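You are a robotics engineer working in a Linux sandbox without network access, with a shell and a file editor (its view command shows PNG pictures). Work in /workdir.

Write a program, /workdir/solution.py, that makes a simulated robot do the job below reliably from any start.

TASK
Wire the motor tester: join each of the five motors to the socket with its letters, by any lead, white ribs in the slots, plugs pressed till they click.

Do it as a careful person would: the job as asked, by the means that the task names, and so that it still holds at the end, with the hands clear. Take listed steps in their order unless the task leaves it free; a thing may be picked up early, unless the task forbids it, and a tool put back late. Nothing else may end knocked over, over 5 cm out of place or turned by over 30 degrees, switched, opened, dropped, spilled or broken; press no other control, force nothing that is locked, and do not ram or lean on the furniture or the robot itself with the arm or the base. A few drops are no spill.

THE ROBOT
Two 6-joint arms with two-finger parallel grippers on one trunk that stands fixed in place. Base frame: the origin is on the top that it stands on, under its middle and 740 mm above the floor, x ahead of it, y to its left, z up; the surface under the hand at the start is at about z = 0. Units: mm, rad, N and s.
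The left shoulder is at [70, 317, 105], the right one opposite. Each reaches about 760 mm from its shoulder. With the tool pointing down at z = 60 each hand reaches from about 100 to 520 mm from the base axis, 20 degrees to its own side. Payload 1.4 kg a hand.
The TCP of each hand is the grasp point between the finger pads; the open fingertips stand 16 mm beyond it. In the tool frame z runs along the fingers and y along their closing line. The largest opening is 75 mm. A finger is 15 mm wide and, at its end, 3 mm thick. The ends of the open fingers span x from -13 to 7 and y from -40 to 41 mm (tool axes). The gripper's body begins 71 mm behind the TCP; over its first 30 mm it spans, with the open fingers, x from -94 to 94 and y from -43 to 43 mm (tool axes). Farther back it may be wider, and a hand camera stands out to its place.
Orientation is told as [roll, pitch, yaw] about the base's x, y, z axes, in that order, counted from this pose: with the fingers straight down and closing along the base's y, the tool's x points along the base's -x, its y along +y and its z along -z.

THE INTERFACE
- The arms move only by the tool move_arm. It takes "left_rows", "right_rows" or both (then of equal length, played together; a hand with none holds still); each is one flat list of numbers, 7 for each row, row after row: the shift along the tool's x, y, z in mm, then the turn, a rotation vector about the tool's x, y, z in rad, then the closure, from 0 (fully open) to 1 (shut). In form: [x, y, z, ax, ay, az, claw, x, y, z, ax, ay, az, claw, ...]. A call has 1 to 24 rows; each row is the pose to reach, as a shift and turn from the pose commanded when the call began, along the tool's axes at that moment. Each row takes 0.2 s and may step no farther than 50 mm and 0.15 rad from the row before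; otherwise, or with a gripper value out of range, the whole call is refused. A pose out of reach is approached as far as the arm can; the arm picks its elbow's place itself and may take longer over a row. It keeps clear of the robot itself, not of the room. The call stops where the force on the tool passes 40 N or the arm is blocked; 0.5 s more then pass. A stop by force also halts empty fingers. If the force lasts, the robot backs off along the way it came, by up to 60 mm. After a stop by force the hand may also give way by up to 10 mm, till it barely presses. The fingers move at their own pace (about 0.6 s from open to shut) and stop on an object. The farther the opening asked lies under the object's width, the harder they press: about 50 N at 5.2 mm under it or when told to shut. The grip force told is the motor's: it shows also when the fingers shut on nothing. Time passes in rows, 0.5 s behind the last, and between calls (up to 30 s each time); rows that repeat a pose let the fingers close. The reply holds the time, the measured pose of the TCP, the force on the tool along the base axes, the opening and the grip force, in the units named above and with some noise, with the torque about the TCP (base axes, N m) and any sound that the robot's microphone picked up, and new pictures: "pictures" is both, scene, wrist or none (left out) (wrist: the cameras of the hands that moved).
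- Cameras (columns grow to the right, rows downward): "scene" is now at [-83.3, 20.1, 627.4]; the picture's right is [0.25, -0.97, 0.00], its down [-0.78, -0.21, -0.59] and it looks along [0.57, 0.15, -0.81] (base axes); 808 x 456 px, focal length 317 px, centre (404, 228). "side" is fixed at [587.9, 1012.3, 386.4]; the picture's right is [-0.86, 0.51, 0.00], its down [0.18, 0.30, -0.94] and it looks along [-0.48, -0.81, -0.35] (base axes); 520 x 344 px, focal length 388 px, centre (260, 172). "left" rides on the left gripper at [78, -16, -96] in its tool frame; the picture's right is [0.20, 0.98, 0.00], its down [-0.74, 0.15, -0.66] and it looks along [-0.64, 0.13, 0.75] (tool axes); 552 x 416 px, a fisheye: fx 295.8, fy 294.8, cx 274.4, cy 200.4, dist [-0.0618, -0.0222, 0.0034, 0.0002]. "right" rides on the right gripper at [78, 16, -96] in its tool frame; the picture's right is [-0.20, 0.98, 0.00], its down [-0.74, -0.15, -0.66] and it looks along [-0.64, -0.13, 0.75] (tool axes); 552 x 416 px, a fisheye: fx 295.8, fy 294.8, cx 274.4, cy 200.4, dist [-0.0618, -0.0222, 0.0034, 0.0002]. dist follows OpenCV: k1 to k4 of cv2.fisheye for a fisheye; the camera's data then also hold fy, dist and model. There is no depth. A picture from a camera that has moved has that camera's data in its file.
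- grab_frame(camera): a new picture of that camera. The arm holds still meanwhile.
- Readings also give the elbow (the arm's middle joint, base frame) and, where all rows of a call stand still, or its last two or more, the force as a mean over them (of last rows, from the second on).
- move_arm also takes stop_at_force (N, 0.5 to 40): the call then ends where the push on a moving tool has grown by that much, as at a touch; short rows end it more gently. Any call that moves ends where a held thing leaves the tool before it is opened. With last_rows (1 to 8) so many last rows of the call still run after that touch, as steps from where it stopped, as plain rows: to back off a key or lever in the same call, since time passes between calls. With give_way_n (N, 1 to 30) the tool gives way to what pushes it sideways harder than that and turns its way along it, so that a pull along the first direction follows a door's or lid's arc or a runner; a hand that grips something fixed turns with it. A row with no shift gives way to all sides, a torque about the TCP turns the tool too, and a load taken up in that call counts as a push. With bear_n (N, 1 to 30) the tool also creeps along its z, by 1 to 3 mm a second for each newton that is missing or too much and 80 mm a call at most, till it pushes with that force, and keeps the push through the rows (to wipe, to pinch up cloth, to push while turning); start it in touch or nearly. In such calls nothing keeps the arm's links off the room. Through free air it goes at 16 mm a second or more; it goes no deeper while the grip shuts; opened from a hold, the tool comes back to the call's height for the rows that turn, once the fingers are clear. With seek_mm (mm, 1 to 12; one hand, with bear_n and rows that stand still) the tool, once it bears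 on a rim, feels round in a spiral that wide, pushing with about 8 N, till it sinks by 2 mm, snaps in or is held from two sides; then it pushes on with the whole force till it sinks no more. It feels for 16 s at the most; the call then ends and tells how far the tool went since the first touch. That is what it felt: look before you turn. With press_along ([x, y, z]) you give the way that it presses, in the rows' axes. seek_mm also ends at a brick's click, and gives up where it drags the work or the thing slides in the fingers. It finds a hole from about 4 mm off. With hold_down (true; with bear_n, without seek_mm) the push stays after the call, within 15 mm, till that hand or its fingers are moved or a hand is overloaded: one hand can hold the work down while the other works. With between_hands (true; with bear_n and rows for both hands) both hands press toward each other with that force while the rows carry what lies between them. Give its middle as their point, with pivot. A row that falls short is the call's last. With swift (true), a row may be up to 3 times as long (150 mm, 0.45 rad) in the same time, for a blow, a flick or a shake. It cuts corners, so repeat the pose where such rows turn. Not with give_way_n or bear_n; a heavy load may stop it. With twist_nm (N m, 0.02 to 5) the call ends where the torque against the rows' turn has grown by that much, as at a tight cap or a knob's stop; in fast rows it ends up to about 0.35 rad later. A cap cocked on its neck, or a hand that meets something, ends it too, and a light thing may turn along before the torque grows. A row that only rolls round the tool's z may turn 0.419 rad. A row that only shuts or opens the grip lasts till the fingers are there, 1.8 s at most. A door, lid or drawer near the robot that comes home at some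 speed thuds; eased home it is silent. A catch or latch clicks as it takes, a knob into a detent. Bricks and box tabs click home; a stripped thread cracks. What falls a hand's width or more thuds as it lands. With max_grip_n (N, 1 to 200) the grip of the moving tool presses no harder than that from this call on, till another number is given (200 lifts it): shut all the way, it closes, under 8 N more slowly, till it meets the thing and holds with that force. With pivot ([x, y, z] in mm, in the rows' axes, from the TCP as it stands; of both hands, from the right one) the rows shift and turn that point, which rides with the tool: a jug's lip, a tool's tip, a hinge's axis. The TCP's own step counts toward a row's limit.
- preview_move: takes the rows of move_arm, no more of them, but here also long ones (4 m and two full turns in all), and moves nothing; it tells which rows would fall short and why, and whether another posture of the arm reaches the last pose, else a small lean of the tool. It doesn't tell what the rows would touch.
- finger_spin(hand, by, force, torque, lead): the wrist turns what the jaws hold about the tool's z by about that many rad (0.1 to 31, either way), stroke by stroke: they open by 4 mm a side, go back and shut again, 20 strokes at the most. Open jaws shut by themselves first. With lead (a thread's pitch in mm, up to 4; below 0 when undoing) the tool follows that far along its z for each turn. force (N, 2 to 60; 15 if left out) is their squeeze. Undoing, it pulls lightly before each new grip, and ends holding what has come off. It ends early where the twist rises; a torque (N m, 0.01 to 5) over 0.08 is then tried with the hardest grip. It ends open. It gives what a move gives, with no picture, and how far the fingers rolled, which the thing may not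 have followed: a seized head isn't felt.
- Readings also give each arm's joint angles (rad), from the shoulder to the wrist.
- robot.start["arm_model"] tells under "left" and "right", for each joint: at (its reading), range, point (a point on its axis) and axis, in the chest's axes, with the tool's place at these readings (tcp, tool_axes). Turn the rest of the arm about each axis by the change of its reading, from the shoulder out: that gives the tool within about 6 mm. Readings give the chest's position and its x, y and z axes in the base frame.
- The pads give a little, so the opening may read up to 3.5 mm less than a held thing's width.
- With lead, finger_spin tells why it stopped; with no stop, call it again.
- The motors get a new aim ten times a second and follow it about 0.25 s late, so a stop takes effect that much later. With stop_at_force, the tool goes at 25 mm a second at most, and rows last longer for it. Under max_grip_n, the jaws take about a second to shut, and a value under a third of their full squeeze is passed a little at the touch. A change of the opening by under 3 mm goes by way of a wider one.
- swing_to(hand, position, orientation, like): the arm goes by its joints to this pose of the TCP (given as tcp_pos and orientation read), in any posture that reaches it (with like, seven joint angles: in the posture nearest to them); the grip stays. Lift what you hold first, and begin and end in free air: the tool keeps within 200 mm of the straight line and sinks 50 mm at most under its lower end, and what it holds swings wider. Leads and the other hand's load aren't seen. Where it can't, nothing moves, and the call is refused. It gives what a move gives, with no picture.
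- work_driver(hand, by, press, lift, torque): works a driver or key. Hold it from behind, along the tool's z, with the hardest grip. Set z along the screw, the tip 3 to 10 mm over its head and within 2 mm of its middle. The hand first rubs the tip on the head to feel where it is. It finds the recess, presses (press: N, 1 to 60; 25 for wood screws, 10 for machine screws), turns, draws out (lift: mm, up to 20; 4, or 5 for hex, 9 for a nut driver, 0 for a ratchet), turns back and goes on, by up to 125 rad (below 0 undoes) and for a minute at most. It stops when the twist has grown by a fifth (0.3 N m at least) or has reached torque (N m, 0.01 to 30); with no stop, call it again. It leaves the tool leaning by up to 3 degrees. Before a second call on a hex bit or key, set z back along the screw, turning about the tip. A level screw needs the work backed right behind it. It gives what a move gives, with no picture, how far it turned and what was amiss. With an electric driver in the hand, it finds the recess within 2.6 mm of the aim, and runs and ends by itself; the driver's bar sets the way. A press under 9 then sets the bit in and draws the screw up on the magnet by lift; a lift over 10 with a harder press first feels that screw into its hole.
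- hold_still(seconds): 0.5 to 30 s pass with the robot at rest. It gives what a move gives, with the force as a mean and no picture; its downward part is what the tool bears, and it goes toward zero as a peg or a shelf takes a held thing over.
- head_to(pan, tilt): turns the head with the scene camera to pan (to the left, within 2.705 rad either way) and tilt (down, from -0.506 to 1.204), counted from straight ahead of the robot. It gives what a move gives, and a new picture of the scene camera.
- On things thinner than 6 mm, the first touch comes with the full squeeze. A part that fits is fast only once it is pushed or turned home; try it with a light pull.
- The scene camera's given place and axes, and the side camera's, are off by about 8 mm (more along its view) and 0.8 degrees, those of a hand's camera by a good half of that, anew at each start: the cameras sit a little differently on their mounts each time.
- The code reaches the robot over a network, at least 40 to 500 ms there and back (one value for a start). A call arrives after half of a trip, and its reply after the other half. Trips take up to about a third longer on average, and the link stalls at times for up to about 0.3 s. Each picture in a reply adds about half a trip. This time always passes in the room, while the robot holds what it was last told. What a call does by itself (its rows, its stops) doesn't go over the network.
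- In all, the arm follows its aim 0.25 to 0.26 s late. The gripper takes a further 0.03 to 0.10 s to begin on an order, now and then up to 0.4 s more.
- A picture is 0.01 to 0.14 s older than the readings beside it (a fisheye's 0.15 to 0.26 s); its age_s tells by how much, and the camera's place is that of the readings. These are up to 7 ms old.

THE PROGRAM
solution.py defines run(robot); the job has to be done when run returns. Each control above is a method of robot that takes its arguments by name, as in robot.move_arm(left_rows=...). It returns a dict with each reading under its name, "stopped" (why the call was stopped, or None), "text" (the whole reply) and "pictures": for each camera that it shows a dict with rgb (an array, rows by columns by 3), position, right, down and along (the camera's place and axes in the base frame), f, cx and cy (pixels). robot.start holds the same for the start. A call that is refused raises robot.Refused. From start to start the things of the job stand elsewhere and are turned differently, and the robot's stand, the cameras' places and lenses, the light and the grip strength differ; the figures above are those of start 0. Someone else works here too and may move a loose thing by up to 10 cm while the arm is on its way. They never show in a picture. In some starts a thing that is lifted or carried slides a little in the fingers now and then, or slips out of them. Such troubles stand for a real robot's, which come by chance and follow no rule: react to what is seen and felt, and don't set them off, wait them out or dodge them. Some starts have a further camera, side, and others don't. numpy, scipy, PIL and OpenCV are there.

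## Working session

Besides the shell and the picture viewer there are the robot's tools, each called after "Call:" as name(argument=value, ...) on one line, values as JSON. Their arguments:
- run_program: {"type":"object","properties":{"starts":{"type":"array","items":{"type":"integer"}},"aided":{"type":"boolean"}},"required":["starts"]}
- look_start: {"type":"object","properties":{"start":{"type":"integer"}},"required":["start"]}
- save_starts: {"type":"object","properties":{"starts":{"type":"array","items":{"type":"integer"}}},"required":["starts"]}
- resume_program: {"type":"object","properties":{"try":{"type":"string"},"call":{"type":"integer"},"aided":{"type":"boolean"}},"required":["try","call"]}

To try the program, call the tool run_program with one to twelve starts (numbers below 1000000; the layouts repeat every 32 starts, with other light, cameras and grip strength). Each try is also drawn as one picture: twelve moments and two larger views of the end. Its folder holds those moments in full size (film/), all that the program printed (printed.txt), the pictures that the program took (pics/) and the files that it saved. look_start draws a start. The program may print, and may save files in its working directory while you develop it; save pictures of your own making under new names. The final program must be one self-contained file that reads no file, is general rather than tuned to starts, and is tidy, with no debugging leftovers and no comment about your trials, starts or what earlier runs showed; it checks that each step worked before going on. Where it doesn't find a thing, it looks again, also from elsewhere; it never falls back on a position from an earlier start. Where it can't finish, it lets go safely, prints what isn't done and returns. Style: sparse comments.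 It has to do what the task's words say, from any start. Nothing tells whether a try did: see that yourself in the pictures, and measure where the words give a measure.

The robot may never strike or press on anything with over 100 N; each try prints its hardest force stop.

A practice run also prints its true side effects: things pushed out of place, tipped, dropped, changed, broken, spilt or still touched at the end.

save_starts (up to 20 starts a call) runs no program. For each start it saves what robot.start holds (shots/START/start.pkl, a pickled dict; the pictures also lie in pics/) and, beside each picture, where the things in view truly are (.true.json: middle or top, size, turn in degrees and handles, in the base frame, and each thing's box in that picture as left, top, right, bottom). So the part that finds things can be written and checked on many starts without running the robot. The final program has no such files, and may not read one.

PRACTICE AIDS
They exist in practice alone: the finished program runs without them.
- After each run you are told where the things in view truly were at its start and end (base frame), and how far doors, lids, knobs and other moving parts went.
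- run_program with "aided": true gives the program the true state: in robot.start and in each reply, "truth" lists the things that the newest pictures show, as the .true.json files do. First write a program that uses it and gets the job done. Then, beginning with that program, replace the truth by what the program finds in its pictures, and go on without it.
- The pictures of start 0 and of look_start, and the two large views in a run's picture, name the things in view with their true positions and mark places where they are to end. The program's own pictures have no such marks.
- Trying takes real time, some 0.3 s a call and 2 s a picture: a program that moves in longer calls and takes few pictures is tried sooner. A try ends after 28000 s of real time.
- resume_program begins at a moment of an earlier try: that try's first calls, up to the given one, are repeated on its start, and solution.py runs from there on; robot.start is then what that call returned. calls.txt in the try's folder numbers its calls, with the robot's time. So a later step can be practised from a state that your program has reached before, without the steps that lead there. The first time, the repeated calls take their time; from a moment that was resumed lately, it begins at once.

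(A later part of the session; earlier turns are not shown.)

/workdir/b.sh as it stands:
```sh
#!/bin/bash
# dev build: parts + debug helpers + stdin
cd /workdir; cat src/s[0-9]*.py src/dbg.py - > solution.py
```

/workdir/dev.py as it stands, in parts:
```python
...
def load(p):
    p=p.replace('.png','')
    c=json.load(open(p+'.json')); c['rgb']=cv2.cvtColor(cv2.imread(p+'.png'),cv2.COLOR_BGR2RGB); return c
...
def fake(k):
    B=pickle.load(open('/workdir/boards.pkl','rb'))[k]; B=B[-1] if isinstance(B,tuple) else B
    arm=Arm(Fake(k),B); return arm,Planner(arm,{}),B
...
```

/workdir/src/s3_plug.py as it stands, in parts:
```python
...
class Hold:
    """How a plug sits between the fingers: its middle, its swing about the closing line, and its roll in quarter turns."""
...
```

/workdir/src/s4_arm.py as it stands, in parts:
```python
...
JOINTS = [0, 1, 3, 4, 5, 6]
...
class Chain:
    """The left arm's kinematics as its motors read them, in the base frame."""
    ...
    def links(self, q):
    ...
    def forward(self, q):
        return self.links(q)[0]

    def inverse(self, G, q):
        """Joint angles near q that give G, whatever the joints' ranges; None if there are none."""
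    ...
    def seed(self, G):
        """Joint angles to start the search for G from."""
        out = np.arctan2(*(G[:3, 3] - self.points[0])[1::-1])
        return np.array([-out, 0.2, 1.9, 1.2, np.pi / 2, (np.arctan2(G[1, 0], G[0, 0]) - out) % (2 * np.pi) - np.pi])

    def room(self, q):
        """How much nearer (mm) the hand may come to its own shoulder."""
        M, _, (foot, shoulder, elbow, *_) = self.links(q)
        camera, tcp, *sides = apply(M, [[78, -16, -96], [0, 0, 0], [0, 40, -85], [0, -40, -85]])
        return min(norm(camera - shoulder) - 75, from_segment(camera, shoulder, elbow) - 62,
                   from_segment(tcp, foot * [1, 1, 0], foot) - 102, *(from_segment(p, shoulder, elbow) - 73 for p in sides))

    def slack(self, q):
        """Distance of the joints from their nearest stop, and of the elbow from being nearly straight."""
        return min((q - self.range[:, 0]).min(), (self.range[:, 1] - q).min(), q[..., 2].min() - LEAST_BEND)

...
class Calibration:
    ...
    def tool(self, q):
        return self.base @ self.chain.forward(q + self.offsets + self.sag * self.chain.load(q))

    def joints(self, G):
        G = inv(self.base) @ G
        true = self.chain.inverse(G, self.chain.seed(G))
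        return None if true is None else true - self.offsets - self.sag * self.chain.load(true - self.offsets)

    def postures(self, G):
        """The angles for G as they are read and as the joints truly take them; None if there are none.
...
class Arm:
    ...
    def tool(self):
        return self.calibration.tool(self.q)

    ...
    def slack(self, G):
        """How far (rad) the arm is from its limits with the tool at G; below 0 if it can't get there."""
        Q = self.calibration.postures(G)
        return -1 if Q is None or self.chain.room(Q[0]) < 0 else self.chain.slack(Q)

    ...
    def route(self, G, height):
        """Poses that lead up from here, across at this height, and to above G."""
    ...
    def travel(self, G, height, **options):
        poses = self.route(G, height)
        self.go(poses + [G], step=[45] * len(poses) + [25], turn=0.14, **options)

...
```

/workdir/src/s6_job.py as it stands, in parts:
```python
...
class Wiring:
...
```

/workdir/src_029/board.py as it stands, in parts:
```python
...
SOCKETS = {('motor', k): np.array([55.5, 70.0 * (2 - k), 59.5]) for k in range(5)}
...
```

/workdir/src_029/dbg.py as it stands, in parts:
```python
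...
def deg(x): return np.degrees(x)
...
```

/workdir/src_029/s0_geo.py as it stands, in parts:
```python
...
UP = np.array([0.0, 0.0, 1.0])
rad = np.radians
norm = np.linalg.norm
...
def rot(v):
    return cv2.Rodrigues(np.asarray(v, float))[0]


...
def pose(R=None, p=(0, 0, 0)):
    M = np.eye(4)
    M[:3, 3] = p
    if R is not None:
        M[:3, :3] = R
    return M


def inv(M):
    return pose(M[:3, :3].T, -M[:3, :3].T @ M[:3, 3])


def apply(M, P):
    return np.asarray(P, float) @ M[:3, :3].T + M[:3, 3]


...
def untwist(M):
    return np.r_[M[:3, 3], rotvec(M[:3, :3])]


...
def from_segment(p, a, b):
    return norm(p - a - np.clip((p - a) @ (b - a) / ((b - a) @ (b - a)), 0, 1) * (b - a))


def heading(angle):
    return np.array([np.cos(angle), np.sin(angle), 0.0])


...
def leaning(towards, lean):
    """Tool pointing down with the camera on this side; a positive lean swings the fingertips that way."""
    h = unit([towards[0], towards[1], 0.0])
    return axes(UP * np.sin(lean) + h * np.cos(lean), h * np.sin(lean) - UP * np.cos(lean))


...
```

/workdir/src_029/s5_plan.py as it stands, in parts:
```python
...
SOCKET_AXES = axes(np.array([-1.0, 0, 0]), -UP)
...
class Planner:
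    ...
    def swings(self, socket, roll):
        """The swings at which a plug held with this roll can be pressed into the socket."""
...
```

```bash
cd /workdir && cp -r src src_030 && grep -n "short\|refused" -B3 -A3 runs/030_start14/log.txt | cut -c1-220 | head -60; python3 -c "
from dev import *
arm,pl,B=fake(14); print(arm.chain.range, B[:3,3], arm.foot)
"
```

```text
174-    go q [-648.  162. 1850. 1229. 1377.  890.] way [  0. -29. -89. 118.  -0.   0.] lag [ -3.8  -7.2 -13.8   2.7  -2.1  -3.3] err [-1.  -2.3 -1.2] 
175-  held [-6.   0.2 26.3] 0 1 0.9 w 12.2 7.3 <[ 63. 176.  60.] y-90 t17> <[ 55. 140.  71.] y-88 t2> T[-6. -1. 28.]
176-      snap 29
177:  short 63.25965725938658 None [ -5.1  64.6 175.8]
178-  !! out of reach
179-  lay [-45.2 275.9  40.1] [ 0.9 -0.3 -0.4]
180-    go q [-908.  -31. 2131. 1138. 1920. 1959.] way [ -30.  285.  316. -292.  -34.  -30.] lag [-1.1 13.   0.6  0.6 -6.3 -1.7] err [-1.4 -1.4 -1.2] 
--
217-    go q [-636.  143. 1846. 1222. 1402.  902.] way [  0. -28. -90. 118.  -0.   0.] lag [ -0.5 -13.3  -6.7   0.3  -3.4  -1.6] err [0.5 0.2 1.3] 
218-  held [-3.2  0.7 21.2] -3 1 0.89 w 12.2 6.7 <[ 64. 177.  69.] y-90 t11> <[ 55. 140.  71.] y-88 t1> T[-2. -1. 23.]
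219-      snap 36
220:  short 242.3980262884791 None [-32.5  42.1 231.3]
221-  !! out of reach
222-  lay [-109.1  300.6   36.4] [ 0.9 -0.  -0.4]
223-    go q [-1193.   -44.  2156.  1123.  1915.  1949.] way [ -36.  303.  319. -299.  -38.  -34.] lag [ -9.9  10.    4.2  -8.4   1.4 -12.4] err [ 2.3 -2.4 -1.3] 
--
237-  held [ 2.2  0.9 21.5] -1 0 0.89 w 15.1 36.4 <[-50. 235.   8.] y-82 t83> <[ 56. 141. 112.] y-89 t3> T[ 4. -1. 20.]
238-      snap 38
239-  throw [-150.  210.  145.] [-150.  210.  145.]
240:  short 19.534163302846405 None [-128.   232.5  196.6]
241-  !! out of reach
242-  lay [-104.5  222.7   37.5] [-0.7  0.6 -0.4]
243:  short 32.40703778694715 None [-119.3  202.9  164.2]
244:swing refused
245-  HEARD thud call 114
246:  short 182.2507105384521 None [-118.6  202.9  163.7]
247-== ('blue', ('motor', 3), ('box', 1), 1) [] t 322.0 call 116
248-    go q [-912. -299. 2257. 1148. 1572. -151.] way [  -1.   11.  160. -171.    0.   -1.] lag [ -3.4   5.4  12.2 -11.2  -5.1  -3.5] err [-2.7 -0.3  0.1] 
249-   fix 8 [-0.1 -0.  -0.6  0.   0.1  0.1] call 117
[[-2.6  3. ]
 [-1.5  2.1]
 [ 0.   3.1]
 [-1.5  1.5]
 [ 0.   3.1]
 [-2.1  2.1]] [250.8 225.1   0. ] [-189.3   78.3    0. ]
```

```bash
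cd /workdir && head -c 600 runs/030_start14/calls.txt; echo; grep -n -i "reach\|itself" runs/030_start14/calls.txt | cut -c1-300 | head; cat > t46.py <<'E'
from dev import *
np.set_printoptions(precision=2)
arm,pl,B=fake(14)
G0=pose(leaning([0,-1,0],rad(15)),(63,185,76)); arm.q=arm.calibration.joints(G0)
for roll in (1,3):
    sw=pl.swings(('box',1),roll); print(roll,deg(np.array(sw)))
    if not sw: continue
    h=Hold([-6,0,26],0,roll); R=SOCKET_AXES@Hold(h.middle,np.clip(0,min(sw),max(sw)),roll).pose[:3,:3].T
    G=pose(R,SOCKETS['box',1]+16*UP-R@h.nose)
    ps=arm.route(G,195)+[G]; qs=[arm.calibration.joints(M) for M in ps]
    for a,b in zip(qs,qs[1:]):
        for q in ((a+b)/2,b): print(arm.calibration.tool(q)[:3,3].round(),q,round(arm.chain.room(q)))
E
python3 t46.py
```

```text
1 1.3 s swing_to
2 4.9 s move_arm
3 7.7 s move_arm
4 10.2 s move_arm
5 15.3 s move_arm
6 18.5 s move_arm
7 23.9 s move_arm
8 27.5 s move_arm
9 31.4 s move_arm
10 35.1 s move_arm
11 42.4 s move_arm
12 43.3 s move_arm
13 45.3 s move_arm
14 47.0 s move_arm
15 48.0 s move_arm
16 48.9 s move_arm
17 51.3 s move_arm
18 53.2 s move_arm
19 57.2 s move_arm
20 60.1 s move_arm
21 62.2 s move_arm
22 64.2 s move_arm
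23 65.5 s move_arm
24 71.1 s move_arm
25 72.8 s move_arm
26 78.3 s move_arm
27 80.9 s move_arm
28 83.5 s move_arm
29 86.2 s move_arm
30 88.8 s move_arm
31 90.6 s move_arm
32 92.9 s move_arm
33 9
1 [-24. -20. -16. -12.  -8.  -4.   0.   4.   8.  12.  16.  20.]
[ 38. 140. 210.] [-0.61 -0.16  1.68  1.49  1.32  0.97] 117
[  8. 101. 214.] [-0.53 -0.37  1.82  1.5   1.33  1.07] 102
[-24.  68. 209.] [-0.45 -0.58  1.96  1.5   1.34  1.17] 85
[-55.  44. 195.] [-0.36 -0.8   2.1   1.5   1.35  1.27] 67
[-49.  45. 148.] [-0.23 -0.67  2.21  1.43  1.46  1.38] 54
[-55.  44. 100.] [-0.09 -0.55  2.32  1.37  1.57  1.5 ] 37
3 [-24. -20. -16. -12.  -8.  -4.   0.   4.   8.  12.  16.  20.  24.]
[ 51. 151. 197.] [-0.57 -0.02  1.6   1.49  1.35  0.69] 123
[ 35. 123. 198.] [-0.44 -0.1   1.64  1.49  1.39  0.5 ] 110
[ 18. 101. 198.] [-0.31 -0.17  1.69  1.49  1.43  0.32] 86
[  0.  86. 198.] [-0.17 -0.25  1.74  1.5   1.47  0.14] 64
[-16.  76. 197.] [-0.04 -0.32  1.79  1.5   1.51 -0.05] 49
[-29.  69. 197.] [ 0.09 -0.4   1.84  1.5   1.56 -0.23] 43
[-40.  65. 196.] [ 0.22 -0.47  1.88  1.5   1.6  -0.41] 47
[-47.  62. 196.] [ 0.35 -0.55  1.93  1.5   1.64 -0.6 ] 59
[-52.  60. 195.] [ 0.48 -0.62  1.98  1.5   1.68 -0.78] 69
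[-55.  56. 195.] [ 0.61 -0.7   2.03  1.5   1.72 -0.96] 65
[-50.  53. 148.] [ 0.53 -0.59  2.16  1.42  1.65 -1.04] 50
[-55.  56. 100.] [ 0.44 -0.48  2.29  1.34  1.57 -1.11] 32
```

```bash
cd /workdir && cat > x_prev.py <<'E'
def run(robot):
    ch=Chain(robot.start); q0=np.array(robot.start['left_joint angles'])[JOINTS]
    R = Rotation.from_euler('xyz', robot.start['left_orientation']).as_matrix() @ np.diag([-1.0, 1, -1]); G0=pose(R,robot.start['left_tcp_pos'])
    out=[]
    for j1 in (-1.5,-1.0,-0.5,0,0.5,1.0):
        for j3 in (1.3,1.8,2.2,2.5):
            for j6 in (-1.5,0,1.2):
                qs=[np.array([j1,j2,j3,min(1.45,np.pi+0.03-j2-j3),1.57,j6]) for j2 in np.linspace(0.0,-1.15,22)]
                qs=[(q0*2+qs[0])/3,(q0+2*qs[0])/3]+qs
                rows=[float(v) for q in qs for v in (*untwist(inv(G0)@ch.forward(q)),0)]
                try: t=robot.preview_move(left_rows=rows)['text']
                except robot.Refused as e: t='REF '+str(e)
                out.append((j1,j3,j6,t))
    _pickle.dump(out,open('prev.pkl','wb'))
    for o in out[::14]: print(o)
E
./b.sh < x_prev.py
```

```text
(no output)
```

Call:
run_program(starts=[14], aided=true)

```text
start 14: the program ran to its end; ended at 16 s after 72 calls; force stops 0; side effects: none; picture: runs/031_start14/film.png
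truly, at the start (base frame, mm): red-plugged lead middle [111.0, 543.0, 3.0]; red lead plug middle [41.0, 461.0, 6.0], turned -28.0 degrees; red lead plug middle [80.0, 440.0, 6.0], turned -28.0 degrees; blue-plugged lead middle [256.0, 550.0, 4.0]; blue lead plug middle [219.0, 445.0, 6.0], turned -11.0 degrees; blue lead plug middle [249.0, 450.0, 6.0], turned -18.0 degrees; green-plugged lead middle [314.0, 546.0, 4.0]; green lead plug middle [306.0, 442.0, 6.0], turned 9.0 degrees; green lead plug middle [348.0, 441.0, 6.0], turned 9.0 degrees; yellow-plugged lead middle [143.0, -159.0, 3.0]; yellow lead plug middle [122.0, -53.0, 6.0], turned 180.0 degrees; yellow lead plug middle [166.0, -53.0, 6.0], turned 180.0 degrees; orange-plugged lead middle [388.0, -98.0, 3.0]; orange lead plug middle [325.0, -11.0, 6.0], turned -156.0 degrees; orange lead plug middle [365.0, 7.0, 6.0], turned -156.0 degrees; ring gear middle [240.0, -315.0, 14.0], turned -90.0 degrees
truly, at the end (base frame, mm): red-plugged lead middle [111.0, 543.0, 3.0]; red lead plug middle [41.0, 461.0, 6.0], turned -28.0 degrees; red lead plug middle [80.0, 440.0, 6.0], turned -28.0 degrees; blue-plugged lead middle [256.0, 550.0, 4.0]; blue lead plug middle [219.0, 445.0, 6.0], turned -11.0 degrees; blue lead plug middle [249.0, 450.0, 6.0], turned -18.0 degrees; green-plugged lead middle [314.0, 546.0, 4.0]; green lead plug middle [306.0, 442.0, 6.0], turned 9.0 degrees; green lead plug middle [348.0, 441.0, 6.0], turned 9.0 degrees; yellow-plugged lead middle [143.0, -159.0, 3.0]; yellow lead plug middle [122.0, -53.0, 6.0], turned 180.0 degrees; yellow lead plug middle [166.0, -53.0, 6.0], turned 180.0 degrees; orange-plugged lead middle [388.0, -98.0, 3.0]; orange lead plug middle [325.0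, -11.0, 6.0], turned -156.0 degrees; orange lead plug middle [365.0, 7.0, 6.0], turned -156.0 degrees; ring gear middle [240.0, -315.0, 14.0], turned -90.0 degrees
(-1.5, 1.3, -1.5, 'every row is in reach')
(-1.0, 1.3, 1.2, "left hand would fall short: row 23, 24 (row 23: the arm would meet the robot's body; short by 3.0 mm and 0.017 rad; no clear posture reaches the last pose from here; it does with the tool turned by [0.209, -0.14, -0.087] rad about the base axes)")
(-0.5, 1.8, 0, 'every row is in reach')
(0, 2.2, -1.5, 'every row is in reach')
(0.5, 2.2, 1.2, 'every row is in reach')
(1.0, 2.5, 0, "left hand would fall short: row 3, 4, 5, 6, 7, 8, 9, 10, 11, 12, 13, 14, 15, 16, 17, 18, 19, 20, 21, 22, 23, 24 (row 3: the arm would meet the robot's body; short by 29.0 mm and 0.052 rad; no clear posture reaches the last pose from here)")
```

```bash
cd /workdir && cat > t47.py <<'E'
from dev import *
import re
arm,pl,B=fake(14); ch=arm.chain
for j1,j3,j6,t in pickle.load(open('runs/031_start14/prev.pkl','rb')):
    J=np.linspace(0,-1.15,22); qs=[np.array([j1,j2,j3,min(1.45,np.pi+0.03-j2-j3),1.57,j6]) for j2 in J]
    mine=[k for k,q in enumerate(qs) if ch.room(q)<0]
    m=re.search(r'row ([\d, ]+) \(row \d+: ([^;]*);',t)
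    rows=[int(x)-3 for x in m.group(1).split(',')] if m else []
    if rows or mine:
        k=max(rows[0],0) if rows else None
        print(j1,j3,j6,'true',rows and (round(J[k],2),round(J[rows[-1]],2)),m and m.group(2)[-14:],'mine',mine and round(J[mine[0]],2), ch.forward(qs[k])[:3,3].round() if rows else '', ch.links(qs[k])[2][2].round() if rows else '')
E
python3 t47.py
```

```text
-1.5 2.2 0 true [] None mine -0.44  
-1.5 2.5 -1.5 true (np.float64(-0.38), np.float64(-1.15)) e robot's body mine -0.71 [ 27. 454.  34.] [ 55. 222. 350.]
-1.5 2.5 0 true (np.float64(-0.05), np.float64(-1.15)) e robot's body mine -0.05 [ 71. 457. -20.] [ 61. 306. 369.]
-1.5 2.5 1.2 true (np.float64(-0.33), np.float64(-1.15)) e robot's body mine -0.55 [111. 444.  26.] [ 56. 235. 355.]
-1.0 1.3 -1.5 true (np.float64(-1.15), np.float64(-1.15)) e robot's body mine [] [ 21. 321. 454.] [-59. 114. 213.]
-1.0 1.3 0 true (np.float64(-1.1), np.float64(-1.15)) e robot's body mine [] [ 67. 310. 414.] [-56. 119. 226.]
-1.0 1.3 1.2 true (np.float64(-1.1), np.float64(-1.15)) e robot's body mine [] [102. 290. 442.] [-56. 119. 226.]
-1.0 2.2 0 true [] None mine -0.44  
-1.0 2.5 -1.5 true (np.float64(-0.44), np.float64(-1.15)) e robot's body mine -0.71 [100. 443.  41.] [ 10. 223. 344.]
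-1.0 2.5 0 true (np.float64(-0.05), np.float64(-1.15)) e robot's body mine -0.05 [145. 433. -20.] [ 63. 305. 369.]
-1.0 2.5 1.2 true (np.float64(-0.49), np.float64(-1.15)) e robot's body mine -0.55 [159. 378.  49.] [  3. 212. 338.]
-0.5 2.2 0 true [] None mine -0.44  
-0.5 2.5 -1.5 true (np.float64(-0.55), np.float64(-1.15)) e robot's body mine -0.71 [146. 397.  55.] [-43. 244. 330.]
-0.5 2.5 0 true (np.float64(-0.05), np.float64(-1.15)) e robot's body mine -0.05 [198. 376. -20.] [ 65. 303. 369.]
-0.5 2.5 1.2 true (np.float64(-0.49), np.float64(-1.15)) e robot's body mine -0.55 [184. 321.  49.] [-32. 250. 338.]
0 2.2 0 true [] None mine -0.44  
0 2.5 -1.5 true (np.float64(-0.55), np.float64(-1.15)) e robot's body mine -0.71 [182. 344.  55.] [-57. 300. 330.]
0 2.5 0 true (np.float64(-0.05), np.float64(-1.15)) e robot's body mine -0.05 [218. 300. -20.] [ 66. 300. 369.]
0 2.5 1.2 true (np.float64(-0.49), np.float64(-1.15)) e robot's body mine -0.55 [179. 259.  49.] [-45. 300. 338.]
0.5 2.2 0 true [] None mine -0.44  
0.5 2.5 -1.5 true (np.float64(-0.55), np.float64(-1.15)) e robot's body mine -0.71 [188. 280.  55.] [-43. 356. 330.]
0.5 2.5 0 true (np.float64(-0.05), np.float64(-1.15)) e robot's body mine -0.05 [198. 224. -20.] [ 65. 297. 369.]
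0.5 2.5 1.2 true (np.float64(-0.49), np.float64(-1.15)) e robot's body mine -0.55 [145. 207.  49.] [-32. 350. 338.]
1.0 2.2 0 true [] None mine -0.44  
1.0 2.5 -1.5 true (np.float64(-0.55), np.float64(-1.15)) e robot's body mine -0.71 [163. 221.  55.] [ -3. 399. 330.]
1.0 2.5 0 true (np.float64(0.0), np.float64(-1.15)) e robot's body mine -0.05 [148. 162. -30.] [ 71. 283. 369.]
1.0 2.5 1.2 true (np.float64(-0.33), np.float64(-1.15)) e robot's body mine -0.55 [105. 154.  26.] [ 25. 355. 355.]
```

```bash
cd /workdir && sed -n 170,180p runs/030_start14/log.txt | cut -c1-250; cat > x_prev.py <<'E'
def run(robot):
    np.set_printoptions(precision=2)
    job=Wiring(robot); arm=job.arm; pl=job.plan
    print('off',arm.calibration.offsets,'zero',arm.calibration.zeroing)
    f=arm.robot.move_arm
    class W:
        Refused=robot.Refused
        def __getattr__(s,k): return getattr(robot,k)
        def move_arm(s,**a):
            t=robot.preview_move(left_rows=a['left_rows'])['text']
            if 'every row' not in t: print('PREV',len(a['left_rows'])//7,t)
            r=robot.move_arm(**a)
            if 'reach' in r['text']: print('TEXT',r['text'][:500],r['left_joint angles'])
            return r
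    arm.robot=W()
    G0=pose(leaning([0,-1,0],rad(15)),(63,185,76))
    for roll in (1,3):
        try:
            arm.travel(G0,195)
            sw=pl.swings(('box',1),roll)
            h=Hold([-6,0,26],0,roll); R=SOCKET_AXES@Hold(h.middle,np.clip(0,min(sw),max(sw)),roll).pose[:3,:3].T
            G=pose(R,SOCKETS['box',1]+16*UP-R@h.nose)
            for M in arm.route(G,195)+[G]: print(M[:3,3].round(),arm.calibration.postures(M).tolist().__repr__()[:0],*arm.calibration.postures(M))
            arm.travel(G,195); print('ok',arm.q)
        except Blocked as e: print('B',e,arm.q)
E
./b.sh < x_prev.py
```

```text
    go q [-187. -104. 2176.  927. 2044. 1340.] way [107. -49. -87. 191.  12. 120.] lag [ 23.9 -16.  -11.1  35.9 -95.8  10.2] err [-1.7  1.7 -3.7] F
  first 5.199999999999999 [-1.7  1.7 -3.7] <[ 62. 171.  36.] y-90 t16> <[ 55. 138.  70.] y-89 t10> T[ 5. -1. 24.]
    go q [-632.  166. 1955. 1113. 1372.  905.] way [ -91.  110.  -64.   68. -142. -104.] lag [  9.5  19.7   2.3  56.7 -67.8  -3.4] err [-1.7 -1.2  2. ] F
  wall 0 [-1.7 -1.2  2. ] [-0.1 -0.  -0.1] <[ 63. 171.  34.] y-90 t17> <[ 55. 140.  71.] y-88 t2>
    go q [-648.  162. 1850. 1229. 1377.  890.] way [  0. -29. -89. 118.  -0.   0.] lag [ -3.8  -7.2 -13.8   2.7  -2.1  -3.3] err [-1.  -2.3 -1.2] 
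  held [-6.   0.2 26.3] 0 1 0.9 w 12.2 7.3 <[ 63. 176.  60.] y-90 t17> <[ 55. 140.  71.] y-88 t2> T[-6. -1. 28.]
      snap 29
  short 63.25965725938658 None [ -5.1  64.6 175.8]
  !! out of reach
  lay [-45.2 275.9  40.1] [ 0.9 -0.3 -0.4]
    go q [-908.  -31. 2131. 1138. 1920. 1959.] way [ -30.  285.  316. -292.  -34.  -30.] lag [-1.1 13.   0.6  0.6 -6.3 -1.7] err [-1.4 -1.4 -1.2] 
```

Call:
run_program(starts=[14], aided=true)

```text
start 14: the program ran to its end; ended at 52 s after 21 calls; force stops 0; side effects: none; picture: runs/032_start14/film.png
truly, at the start (base frame, mm): red-plugged lead middle [111.0, 543.0, 3.0]; red lead plug middle [41.0, 461.0, 6.0], turned -28.0 degrees; red lead plug middle [80.0, 440.0, 6.0], turned -28.0 degrees; blue-plugged lead middle [256.0, 550.0, 4.0]; blue lead plug middle [219.0, 445.0, 6.0], turned -11.0 degrees; blue lead plug middle [249.0, 450.0, 6.0], turned -18.0 degrees; green-plugged lead middle [314.0, 546.0, 4.0]; green lead plug middle [306.0, 442.0, 6.0], turned 9.0 degrees; green lead plug middle [348.0, 441.0, 6.0], turned 9.0 degrees; yellow-plugged lead middle [143.0, -159.0, 3.0]; yellow lead plug middle [122.0, -53.0, 6.0], turned 180.0 degrees; yellow lead plug middle [166.0, -53.0, 6.0], turned 180.0 degrees; orange-plugged lead middle [388.0, -98.0, 3.0]; orange lead plug middle [325.0, -11.0, 6.0], turned -156.0 degrees; orange lead plug middle [365.0, 7.0, 6.0], turned -156.0 degrees; ring gear middle [240.0, -315.0, 14.0], turned -90.0 degrees
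truly, at the end (base frame, mm): red-plugged lead middle [111.0, 543.0, 3.0]; red lead plug middle [41.0, 461.0, 6.0], turned -28.0 degrees; red lead plug middle [80.0, 440.0, 6.0], turned -28.0 degrees; blue-plugged lead middle [256.0, 550.0, 4.0]; blue lead plug middle [219.0, 445.0, 6.0], turned -11.0 degrees; blue lead plug middle [249.0, 450.0, 6.0], turned -18.0 degrees; green-plugged lead middle [314.0, 546.0, 4.0]; green lead plug middle [306.0, 442.0, 6.0], turned 9.0 degrees; green lead plug middle [348.0, 441.0, 6.0], turned 9.0 degrees; yellow-plugged lead middle [143.0, -159.0, 3.0]; yellow lead plug middle [122.0, -53.0, 6.0], turned 180.0 degrees; yellow lead plug middle [166.0, -53.0, 6.0], turned 180.0 degrees; orange-plugged lead middle [388.0, -98.0, 3.0]; orange lead plug middle [325.0, -11.0, 6.0], turned -156.0 degrees; orange lead plug middle [365.0, 7.0, 6.0], turned -156.0 degrees; ring gear middle [240.0, -315.0, 14.0], turned -90.0 degrees
.2   1.04] [-0.7  -0.4   1.75  1.47  1.24  1.12]
[-21.  81. 271.]  [-0.8  -0.85  1.91  1.45  1.1   1.26] [-0.62 -0.84  1.94  1.41  1.23  1.44]
[-53.  30. 264.]  [-0.73 -1.35  2.13  1.36  1.06  1.62] [-0.99 -1.3   2.14  1.47  0.87  1.44]
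[-72.  -8. 237.]  [ 1.78 -0.68  3.03 -0.03  3.78  3.68] [ 1.67 -0.66  3.02  0.13  3.72  3.85]
[-76. -27. 201.]  [ 1.87 -0.27  3.09 -0.74  3.8   3.32] [ 1.77 -0.31  3.09 -0.57  3.74  3.43]
[-67. -28. 195.]  [ 1.64 -0.02  3.05 -0.61  3.82  3.64] [ 1.55 -0.04  3.03 -0.43  3.78  3.78]
[-52. -13. 195.]  [ 1.86 -1.1   3.16  0.27  3.7   2.99] [ 1.69 -0.94  3.13  0.45  3.61  3.29]
[-36.   9. 195.]  [ 2.06 -1.97  3.04  1.11  3.66  2.61] [ 1.5  -0.92  3.03  1.42  3.49  4.01]
[-25.  28. 195.]  [-1.09 -3.57  3.14  1.06  0.45  2.78] [-0.61 -3.15  3.15  1.09  0.83  2.29]
[-21.  34. 195.]  [-1.15 -4.29  3.22  1.41  0.34  3.03] [-0.89 -3.53  3.24  1.13  0.5   2.53]
[-55.  44. 100.]  [-0.08 -0.6   2.33  1.37  1.55  1.47] [-0.06 -0.55  2.33  1.38  1.57  1.52]
PREV 24 left hand would fall short: row 12, 13, 14, 15, 16, 17, 18, 19, 20, 21, 22, 23, 24 (row 12: the arm would meet the robot's body; short by 9.0 mm and 0.087 rad; no clear posture reaches the last pose from here; it does with the tool turned by [-0.244, 0.401, -0.209] rad about the base axes)
TEXT clock: 34.9
left_tcp_pos: [171.5, 111.2, 161.9]
left_orientation: [-1.548, -0.105, 1.213]
left_contact_force: [-2.8, -4.6, 10.4]
left_torque: [-0.06, 0.03, -0.07]
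left_grip_width: 30.2
left_finger_force: 0.1
left_joint angles: [1.885, -1.166, 0.0, 2.99, 0.248, 3.094, 1.967]
left_elbow: [129.2, 511.9, 209.0]
left hand out of reach, approached as far as the arm can: row 12 (row 12: the arm would meet the robot's body; short by 8.0 mm and 0.07 rad)
right_tcp_pos: [397.3, -295.3, 124.5]
right_orient [1.885, -1.166, 0.0, 2.99, 0.248, 3.094, 1.967]
B out of reach [ 1.89 -1.15  2.95  0.26  3.1   1.97]
[ 65. 186. 195.]  [-0.71  0.02  1.57  1.46  1.3   0.82] [-0.67  0.06  1.55  1.49  1.32  0.88]
[ 30. 109. 199.]  [-0.35 -0.17  1.68  1.47  1.41  0.39] [-0.33 -0.13  1.66  1.5   1.43  0.44]
[-13.  72. 198.]  [ 0.   -0.37  1.8   1.47  1.51 -0.04] [ 0.01 -0.32  1.79  1.5   1.53 -0.01]
[-43.  61. 197.]  [ 0.36 -0.56  1.91  1.48  1.62 -0.47] [ 0.34 -0.51  1.91  1.5   1.63 -0.47]
[-55.  56. 195.]  [ 0.71 -0.74  2.02  1.5   1.72 -0.91] [ 0.64 -0.7   2.03  1.5   1.71 -0.95]
[-55.  56. 100.]  [ 0.51 -0.53  2.3   1.33  1.55 -1.09] [ 0.47 -0.48  2.29  1.34  1.56 -1.09]
ok [ 0.51 -0.54  2.31  1.33  1.55 -1.09]
```

```bash
cd /workdir && cat > x_prev.py <<'E'
def run(robot):
    import re
    ch=Chain(robot.start); q0=np.array(robot.start['left_joint angles'])[JOINTS]
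    R = Rotation.from_euler('xyz', robot.start['left_orientation']).as_matrix() @ np.diag([-1.0, 1, -1]); G0=pose(R,robot.start['left_tcp_pos'])
    out=[]; rng=np.random.default_rng(0)
    while len(out)<260:
        a=rng.uniform(-1.5,2.1); z=rng.choice([15,20,30,60,100,150,200]); h=a+np.pi+rng.uniform(-2,2); t=rng.normal(0,0.22,3)*[1,1,0]
        Gs=[pose(rot(t)@leaning(heading(h),0),np.array([60,300,z])+r*heading(a)) for r in np.linspace(290,90,22)]
        qs=[ch.inverse(G,ch.seed(G)) for G in Gs]
        ok=[q is not None and ch.slack(q)>0.05 and q[1]>-1 for q in qs]
        n=ok.index(False) if False in ok else 22
        if n<6: continue
        qs=[(q0*2+qs[0])/3,(q0+2*qs[0])/3]+qs[:n]
        rows=[float(v) for q in qs for v in (*untwist(inv(G0)@ch.forward(q)),0.6)]
        try: t=robot.preview_move(left_rows=rows)['text']
        except robot.Refused as e: t='REF '+str(e)
        out.append((qs,t))
    _pickle.dump(out,open('prev.pkl','wb'))
E
./b.sh < x_prev.py
```

```text
(no output)
```

Call:
run_program(starts=[14], aided=false)

```text
start 14: the program ran to its end; ended at 65 s after 260 calls; force stops 0; side effects: none; picture: runs/033_start14/film.png
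truly, at the start (base frame, mm): red-plugged lead middle [111.0, 543.0, 3.0]; red lead plug middle [41.0, 461.0, 6.0], turned -28.0 degrees; red lead plug middle [80.0, 440.0, 6.0], turned -28.0 degrees; blue-plugged lead middle [256.0, 550.0, 4.0]; blue lead plug middle [219.0, 445.0, 6.0], turned -11.0 degrees; blue lead plug middle [249.0, 450.0, 6.0], turned -18.0 degrees; green-plugged lead middle [314.0, 546.0, 4.0]; green lead plug middle [306.0, 442.0, 6.0], turned 9.0 degrees; green lead plug middle [348.0, 441.0, 6.0], turned 9.0 degrees; yellow-plugged lead middle [143.0, -159.0, 3.0]; yellow lead plug middle [122.0, -53.0, 6.0], turned 180.0 degrees; yellow lead plug middle [166.0, -53.0, 6.0], turned 180.0 degrees; orange-plugged lead middle [388.0, -98.0, 3.0]; orange lead plug middle [325.0, -11.0, 6.0], turned -156.0 degrees; orange lead plug middle [365.0, 7.0, 6.0], turned -156.0 degrees; ring gear middle [240.0, -315.0, 14.0], turned -90.0 degrees
truly, at the end (base frame, mm): red-plugged lead middle [111.0, 543.0, 3.0]; red lead plug middle [41.0, 461.0, 6.0], turned -28.0 degrees; red lead plug middle [80.0, 440.0, 6.0], turned -28.0 degrees; blue-plugged lead middle [256.0, 550.0, 4.0]; blue lead plug middle [219.0, 445.0, 6.0], turned -11.0 degrees; blue lead plug middle [249.0, 450.0, 6.0], turned -18.0 degrees; green-plugged lead middle [314.0, 546.0, 4.0]; green lead plug middle [306.0, 442.0, 6.0], turned 9.0 degrees; green lead plug middle [348.0, 441.0, 6.0], turned 9.0 degrees; yellow-plugged lead middle [143.0, -159.0, 3.0]; yellow lead plug middle [122.0, -53.0, 6.0], turned 180.0 degrees; yellow lead plug middle [166.0, -53.0, 6.0], turned 180.0 degrees; orange-plugged lead middle [388.0, -98.0, 3.0]; orange lead plug middle [325.0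, -11.0, 6.0], turned -156.0 degrees; orange lead plug middle [365.0, 7.0, 6.0], turned -156.0 degrees; ring gear middle [240.0, -315.0, 14.0], turned -90.0 degrees
```

```bash
cd /workdir && cat > t48.py <<'E'
from dev import *
import re
from collections import Counter
arm,pl,B=fake(14); ch=arm.chain
D=[]; why=Counter()
for qs,t in pickle.load(open('runs/033_start14/prev.pkl','rb')):
    m=re.search(r'row ([\d, ]+) \(row \d+: ([^;]*);',t)
    rows=[int(x)-1 for x in m.group(1).split(',')] if m else []
    why[m.group(2) if m else t[:30]]+=1
    if t.startswith('REF'): continue
    if rows and rows[0]<3: continue
    for k in range(2,(rows[0]+1 if rows else len(qs))): D.append((qs[k],bool(rows) and k==rows[0]))
print(why); pickle.dump(D,open('coll.pkl','wb'))
room=np.array([ch.room(q) for q,_ in D]); bad=np.array([b for _,b in D])
print(len(D),bad.sum(),'room at first bad',np.percentile(room[bad],[0,10,50,75,90,100]).round(),'ok with room<0',(room[~bad]<0).sum(),np.percentile(room[~bad],[0,1,5]).round())
for q,b in D:
    if b and ch.room(q)>2:
        M=ch.forward(q); print(round(ch.room(q)),M[:3,3].round(),'r',round(norm(M[:2,3]-[60,300])),'heel',apply(M,[-94,0,-71]).round(),'cam',apply(M,[78,-16,-96]).round(),'elbow',ch.links(q)[2][2].round(),(q*10).round())
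E
python3 t48.py
```

```text
Counter({"the arm would meet the robot's body": 197, 'every row is in reach': 54, 'joint 6 at its end (1 is at the shoulder)': 9})
4337 193 room at first bad [-30. -18.  -5.   8.  22.  45.] ok with room<0 161 [-22. -10.   3.]
9 [157. 398.  60.] r 138 heel [195. 315. 134.] cam [ 92. 455. 150.] elbow [-68. 228. 310.] [ -5.  -7.  25.  12.  15. -16.]
16 [167. 387.  20.] r 138 heel [146. 491.  72.] cam [156. 325. 128.] elbow [ 40. 249. 358.] [-12.  -3.  26.   9.  13.   4.]
16 [ 24. 433. 100.] r 138 heel [110. 398. 172.] cam [-64. 394. 180.] elbow [ 83. 107. 258.] [-17. -10.  25.  13.  14. -18.]
14 [124. 422.  30.] r 138 heel [ 86. 499. 111.] cam [192. 360. 114.] elbow [ 31. 234. 352.] [-12.  -4.  25.  10.  17.  10.]
33 [ 67. 476.  15.] r 176 heel [174. 446.  56.] cam [ 15. 456. 126.] elbow [ 29. 253. 358.] [-10.  -3.  26.   8.  19. -12.]
34 [148. 148.  15.] r 176 heel [ 44. 119.  61.] cam [190. 191. 124.] elbow [ 58. 363. 356.] [ 15.  -3.  26.   8.  18. -13.]
16 [ 46. 446.  60.] r 147 heel [-36. 461. 144.] cam [137. 437. 144.] elbow [ 87. 191. 334.] [-18.  -5.  25.  11.  17.  11.]
4 [ 97. 393. 100.] r 100 heel [186. 413. 174.] cam [ 19. 368. 194.] elbow [ -6. 200. 329.] [-10.  -6.  23.  14.  15.  -8.]
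6 [166. 185.  30.] r 157 heel [100. 110.  92.] cam [155. 274. 116.] elbow [ 34. 419. 328.] [14. -6. 27.  8. 19. -7.]
36 [114. 173.  15.] r 138 heel [72. 89. 86.] cam [192. 214. 103.] elbow [ 70. 274. 369.] [ 12.   0.  23.  12.  13. -12.]
20 [190. 256. 100.] r 138 heel [165. 354. 160.] cam [185. 186. 204.] elbow [-120.  276.  275.] [-1. -9. 25. 13. 15. 15.]
8 [ 93. 463.  15.] r 166 heel [172. 446. 102.] cam [ 11. 387.  69.] elbow [-30. 140. 273.] [-11.  -9.  28.   6.  17.  -8.]
25 [130. 139.  20.] r 176 heel [ 30. 128.  82.] cam [187. 196. 115.] elbow [ 56. 418. 330.] [ 15.  -6.  27.   8.  17. -13.]
8 [169. 309. 100.] r 109 heel [180. 210. 163.] cam [135. 374. 201.] elbow [-63. 357. 318.] [  4.  -6.  24.  14.  17. -10.]
19 [ 13. 439.  30.] r 147 heel [ 91. 501.  93.] cam [-28. 380. 132.] elbow [ 60. 238. 356.] [-16.  -3.  25.  10.  17.  -9.]
5 [121. 423.  60.] r 138 heel [206. 363. 114.] cam [ 54. 433. 165.] elbow [-40. 236. 329.] [ -6.  -6.  25.  11.  18. -11.]
20 [ 94. 147.  30.] r 157 heel [192. 194.  76.] cam [ 51. 114. 142.] elbow [ 10. 353. 352.] [ 8. -4. 26. 10. 13. 12.]
4 [144. 354. 100.] r 100 heel [114. 448. 164.] cam [189. 294. 200.] elbow [ -4. 206. 333.] [-10.  -5.  23.  14.  16.   9.]
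13 [169. 304. 100.] r 109 heel [184. 372. 195.] cam [173. 200. 168.] elbow [-74. 304. 319.] [ 0. -6. 23. 14. 19. 14.]
5 [160. 236. 100.] r 119 heel [113. 162. 178.] cam [160. 330. 183.] elbow [-40. 437. 289.] [  9.  -8.  24.  13.  16. -10.]
6 [153. 243.  60.] r 109 heel [223. 313. 124.] cam [134. 166. 156.] elbow [-17. 317. 350.] [ 2. -4. 24. 13. 16. 11.]
4 [132. 369. 100.] r 100 heel [223. 317. 155.] cam [ 75. 394. 208.] elbow [-32. 273. 342.] [-3. -5. 23. 14. 16. -8.]
21 [153. 414.  20.] r 147 heel [105. 509.  71.] cam [162. 355. 129.] elbow [ 51. 253. 360.] [-14.  -3.  25.   9.  13.   5.]
3 [167. 323.  60.] r 109 heel [185. 248. 149.] cam [147. 418. 139.] elbow [-56. 284. 331.] [ -1.  -5.  25.  13.  14. -16.]
34 [ 70. 475.  20.] r 176 heel [146. 423.  93.] cam [-20. 476. 107.] elbow [ 32. 173. 322.] [-14.  -6.  27.   9.  15. -18.]
24 [ 31. 435.  30.] r 138 heel [-86. 444.  43.] cam [ 48. 427. 153.] elbow [ 41. 316. 369.] [-25.   0.  24.  11.  11.   5.]
10 [152. 173.  20.] r 157 heel [211. 247.  91.] cam [ 90. 123. 116.] elbow [-50. 381. 318.] [ 6. -6. 27.  9. 15. 14.]
16 [ 58. 419.  30.] r 119 heel [ 33. 518.  89.] cam [138. 382. 118.] elbow [ 60. 298. 368.] [-14.  -1.  24.  11.  18.   7.]
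17 [186. 324.  30.] r 128 heel [147. 398. 113.] cam [258. 264. 112.] elbow [-24. 267. 345.] [-4. -4. 25. 12. 17. 18.]
3 [182. 340.  60.] r 128 heel [197. 254. 139.] cam [141. 419. 147.] elbow [-78. 289. 316.] [ -1.  -6.  25.  12.  15. -14.]
30 [ 32. 435.  20.] r 138 heel [ 73. 529.  78.] cam [-21. 389. 123.] elbow [ 57. 320. 369.] [-17.   0.  23.  11.  14.  -8.]
26 [134. 427.  20.] r 147 heel [ 70. 515.  64.] cam [160. 383. 134.] elbow [ 59. 276. 365.] [-15.  -2.  25.   9.  13.   6.]
5 [196. 277.  15.] r 138 heel [154. 209. 101.] cam [207. 375.  92.] elbow [-80. 331. 312.] [  2.  -7.  27.  10.  14. -17.]
18 [ 85. 426.  30.] r 128 heel [ 41. 528.  70.] cam [111. 386. 145.] elbow [ 60. 306. 369.] [-17.  -1.  24.  11.  14.   3.]
10 [154. 355. 100.] r 109 heel [183. 269. 176.] cam [ 98. 421. 189.] elbow [-99. 272. 297.] [ -2.  -8.  24.  14.  15. -13.]
22 [107. 161.  15.] r 147 heel [203. 167.  83.] cam [ 35. 129. 112.] elbow [ 34. 339. 360.] [10. -3. 25. 10. 16. 11.]
24 [ 92. 453.  15.] r 157 heel [192. 403.  52.] cam [ 48. 461. 131.] elbow [ 30. 271. 362.] [ -8.  -2.  26.   9.  19. -12.]
11 [128. 397.  60.] r 119 heel [157. 493. 121.] cam [135. 325. 161.] elbow [ 30. 253. 358.] [-10.  -3.  24.  12.  16.   3.]
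10 [ 64. 438.  60.] r 138 heel [125. 480. 151.] cam [ -9. 369. 135.] elbow [ 55. 179. 328.] [-15.  -6.  25.  11.  14.  -9.]
45 [ 87. 445.  60.] r 147 heel [181. 427. 130.] cam [ 17. 480. 156.] elbow [ 43. 265. 362.] [-11.  -2.  23.  13.  15. -15.]
7 [121. 402. 100.] r 119 heel [207. 373. 175.] cam [ 33. 378. 185.] elbow [-70. 211. 300.] [-6. -7. 24. 13. 17. -8.]
7 [173. 264.  60.] r 119 heel [185. 368. 114.] cam [199. 202. 165.] elbow [-31. 277. 343.] [-2. -4. 25. 13. 14. 13.]
24 [204. 384.  30.] r 166 heel [118. 448.  80.] cam [249. 350. 141.] elbow [  5. 211. 338.] [-10.  -5.  26.   9.  14.  14.]
23 [ 80. 135.  20.] r 166 heel [184. 172.  60.] cam [ 35. 121. 136.] elbow [ 17. 351. 354.] [ 9. -3. 26.  9. 12. 11.]
27 [  2. 425.  60.] r 138 heel [ 88. 488. 109.] cam [-43. 390. 171.] elbow [ 61. 257. 361.] [-16.  -2.  24.  12.  17. -10.]
19 [ 55. 476.  15.] r 176 heel [-16. 484. 108.] cam [142. 416.  82.] elbow [ 86. 151. 306.] [-17.  -7.  28.   6.  16.   9.]
43 [ 78. 154.  60.] r 147 heel [  8. 115. 146.] cam [173. 171. 139.] elbow [ 57. 335. 363.] [ 15.  -2.  23.  13.  13. -15.]
4 [155. 328. 100.] r 100 heel [241. 272. 158.] cam [103. 367. 206.] elbow [-18. 297. 350.] [-0. -4. 23. 14. 15. -7.]
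26 [146. 464.  20.] r 185 heel [ 45. 499.  70.] cam [175. 392. 117.] elbow [ 74. 180. 328.] [-17.  -6.  28.   6.  11.   9.]
22 [ 85. 435.  15.] r 138 heel [ 74. 518.  98.] cam [152. 363.  91.] elbow [ 43. 250. 359.] [-12.  -3.  25.   9.  19.   7.]
8 [ 18. 401. 100.] r 109 heel [124. 431. 142.] cam [-24. 374. 214.] elbow [ 26. 200. 337.] [-12.  -5.  24.  14.  18. -10.]
16 [106. 440.  60.] r 147 heel [  9. 448. 127.] cam [180. 435. 160.] elbow [ 67. 175. 326.] [-16.  -6.  25.  11.  15.  14.]
33 [104. 430.  60.] r 138 heel [ 23. 445. 144.] cam [197. 454. 139.] elbow [ 46. 222. 350.] [-14.  -4.  24.  13.  17.  17.]
18 [121. 188.  20.] r 128 heel [115. 124. 119.] cam [200. 269.  73.] elbow [ 50. 310. 367.] [  8.  -1.  24.  12.  11. -15.]
2 [ 21. 491.  15.] r 195 heel [  2. 542. 119.] cam [ 20. 377.  66.] elbow [ 98. 223. 347.] [-20.  -4.  26.   6.  12.  -4.]
4 [162. 207.  60.] r 138 heel [102. 174. 156.] cam [218. 300. 122.] elbow [-63. 386. 306.] [  6.  -7.  25.  12.  12. -18.]
35 [104. 430.  15.] r 138 heel [ 32. 519.  44.] cam [159. 433. 127.] elbow [ 59. 359. 366.] [-16.   1.  23.  11.  15.   7.]
10 [142. 411.  30.] r 138 heel [189. 327.  99.] cam [ 89. 467. 128.] elbow [-44. 232. 326.] [ -6.  -6.  26.  11.  16. -16.]
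14 [ 20. 441.  60.] r 147 heel [113. 462. 128.] cam [-45. 394. 156.] elbow [ 51. 181. 329.] [-15.  -6.  25.  11.  16. -12.]
9 [ 73. 153.  30.] r 147 heel [154. 120. 108.] cam [  1. 202. 120.] elbow [ 17. 406. 332.] [12. -5. 26.  9. 15.  6.]
13 [144. 203.  20.] r 128 heel [202. 268. 100.] cam [117. 116. 105.] elbow [ -3. 348. 350.] [ 6. -4. 26. 11. 17. 16.]
20 [120. 166.  20.] r 147 heel [ 92.  97. 112.] cam [171. 252.  94.] elbow [ 29. 357. 355.] [ 11.  -3.  25.  10.  13. -11.]
40 [128. 462.  20.] r 176 heel [ 20. 469.  67.] cam [182. 474. 132.] elbow [ 65. 244. 358.] [-17.  -3.  26.   9.  13.  14.]
23 [122. 177.  60.] r 138 heel [196. 253. 111.] cam [105. 115. 167.] elbow [-15. 347. 346.] [ 6. -4. 25. 12. 14. 14.]
```

```bash
cd /workdir && cat > t49.py <<'E'
from dev import *
arm,pl,B=fake(14); ch=arm.chain
D=pickle.load(open('coll.pkl','rb')); bad=np.array([b for _,b in D])
L=[ch.links(q) for q,_ in D]; M=np.array([l[0] for l in L]); P=np.array([l[2] for l in L]); print(P[0].round())
pts=np.array([[x,y,z] for x in (-90,-60,-30,0,30,55,78) for y in (-40,-16,0,16,40) for z in (10,-20,-50,-75,-96,-120,-150,-190)],float)
W=np.einsum('nij,pj->npi',M[:,:3,:3],pts)+M[:,None,:3,3]
def seg(a,b):
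    d=(b-a)[:,None]; t=np.clip(((W-a[:,None])*d).sum(-1)/((d*d).sum(-1)+1e-9),0,1); return norm(W-a[:,None]-t[...,None]*d,axis=-1)
foot=P[:,0]*[1,1,0]
F={'sh':seg(P[:,1],P[:,1]),'upper':seg(P[:,1],P[:,2]),'col':seg(foot,P[:,0]),'col2':seg(foot,foot+[0,0,105]),'foot':seg(foot,foot)}
left=bad.copy(); fp=np.zeros(len(bad),bool)
for it in range(7):
    best=None
    for k,d in F.items():
        for pc in (0,0.3,0.8):
            th=np.percentile(d[~bad],pc,axis=0); n=(d[left]<th).sum(0)-0.25*(d[~bad&~fp]<th).sum(0); j=n.argmax()
            if best is None or n[j]>best[0]: best=(n[j],k,j,th[j])
    n,k,j,th=best; hit=F[k][:,j]<th; left&=~hit; fp|=hit&~bad; print(k,pts[j],round(th),left.sum(),fp.sum())
E
python3 t49.py
```

```text
[[ 60. 300.  64.]
 [ 76. 313. 105.]
 [ 70. 308. 369.]
 [260. 460. 300.]
 [297. 489. 231.]
 [270. 466. 192.]]
col2 [-30.   0. -50.] 128 128 34
upper [  78.  -16. -120.] 66 72 64
sh [-30.   0. -75.] 114 61 79
sh [ -30.   16. -150.] 109 56 86
sh [ 78. -16. -75.] 58 51 94
sh [  0. -40. -50.] 70 48 97
sh [  55.  -40. -120.] 61 45 103
```

```bash
cd /workdir && cat > t50.py <<'E'
from dev import *
arm,pl,B=fake(14); ch=arm.chain
D=pickle.load(open('coll.pkl','rb')); bad=np.array([b for _,b in D])
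def room(q,a,b,c,d):
    M, _, (foot, shoulder, elbow, *_) = ch.links(q)
    camera, tcp, palm,*sides = apply(M, [[78, -16, -108], [0, 0, 0], [-30,0,-55],[0, 40, -85], [0, -40, -85]])
    f=foot*[1,1,0]
    return min(norm(camera - shoulder) - a, from_segment(camera, shoulder, elbow) - b,
               from_segment(tcp, f, foot) - 102, from_segment(palm,f,f+105*UP)-c, *(from_segment(p, shoulder, elbow) - d for p in sides))
for p in ((75,62,128,73),(75,66,128,73),(75,66,132,73),(75,66,136,73),(72,68,132,70),(75,70,134,76)):
    r=np.array([room(q,*p) for q,_ in D]); print(p,np.percentile(r[bad],[50,75,90,97,100]).round(),(r[~bad]<0).sum(),np.percentile(r[~bad],[0,1]).round())
E
python3 t50.py
```

```text
(75, 62, 128, 73) [-6.  1. 22. 33. 39.] 141 [-22.  -7.]
(75, 66, 128, 73) [-6.  0. 21. 33. 39.] 152 [-22.  -8.]
(75, 66, 132, 73) [-8. -1. 20. 33. 36.] 163 [-22.  -8.]
(75, 66, 136, 73) [-10.  -2.  19.  30.  36.] 183 [-22. -10.]
(72, 68, 132, 70) [-7. -1. 22. 34. 36.] 161 [-19.  -8.]
(75, 70, 134, 76) [-10.  -3.  18.  30.  36.] 206 [-25. -10.]
```

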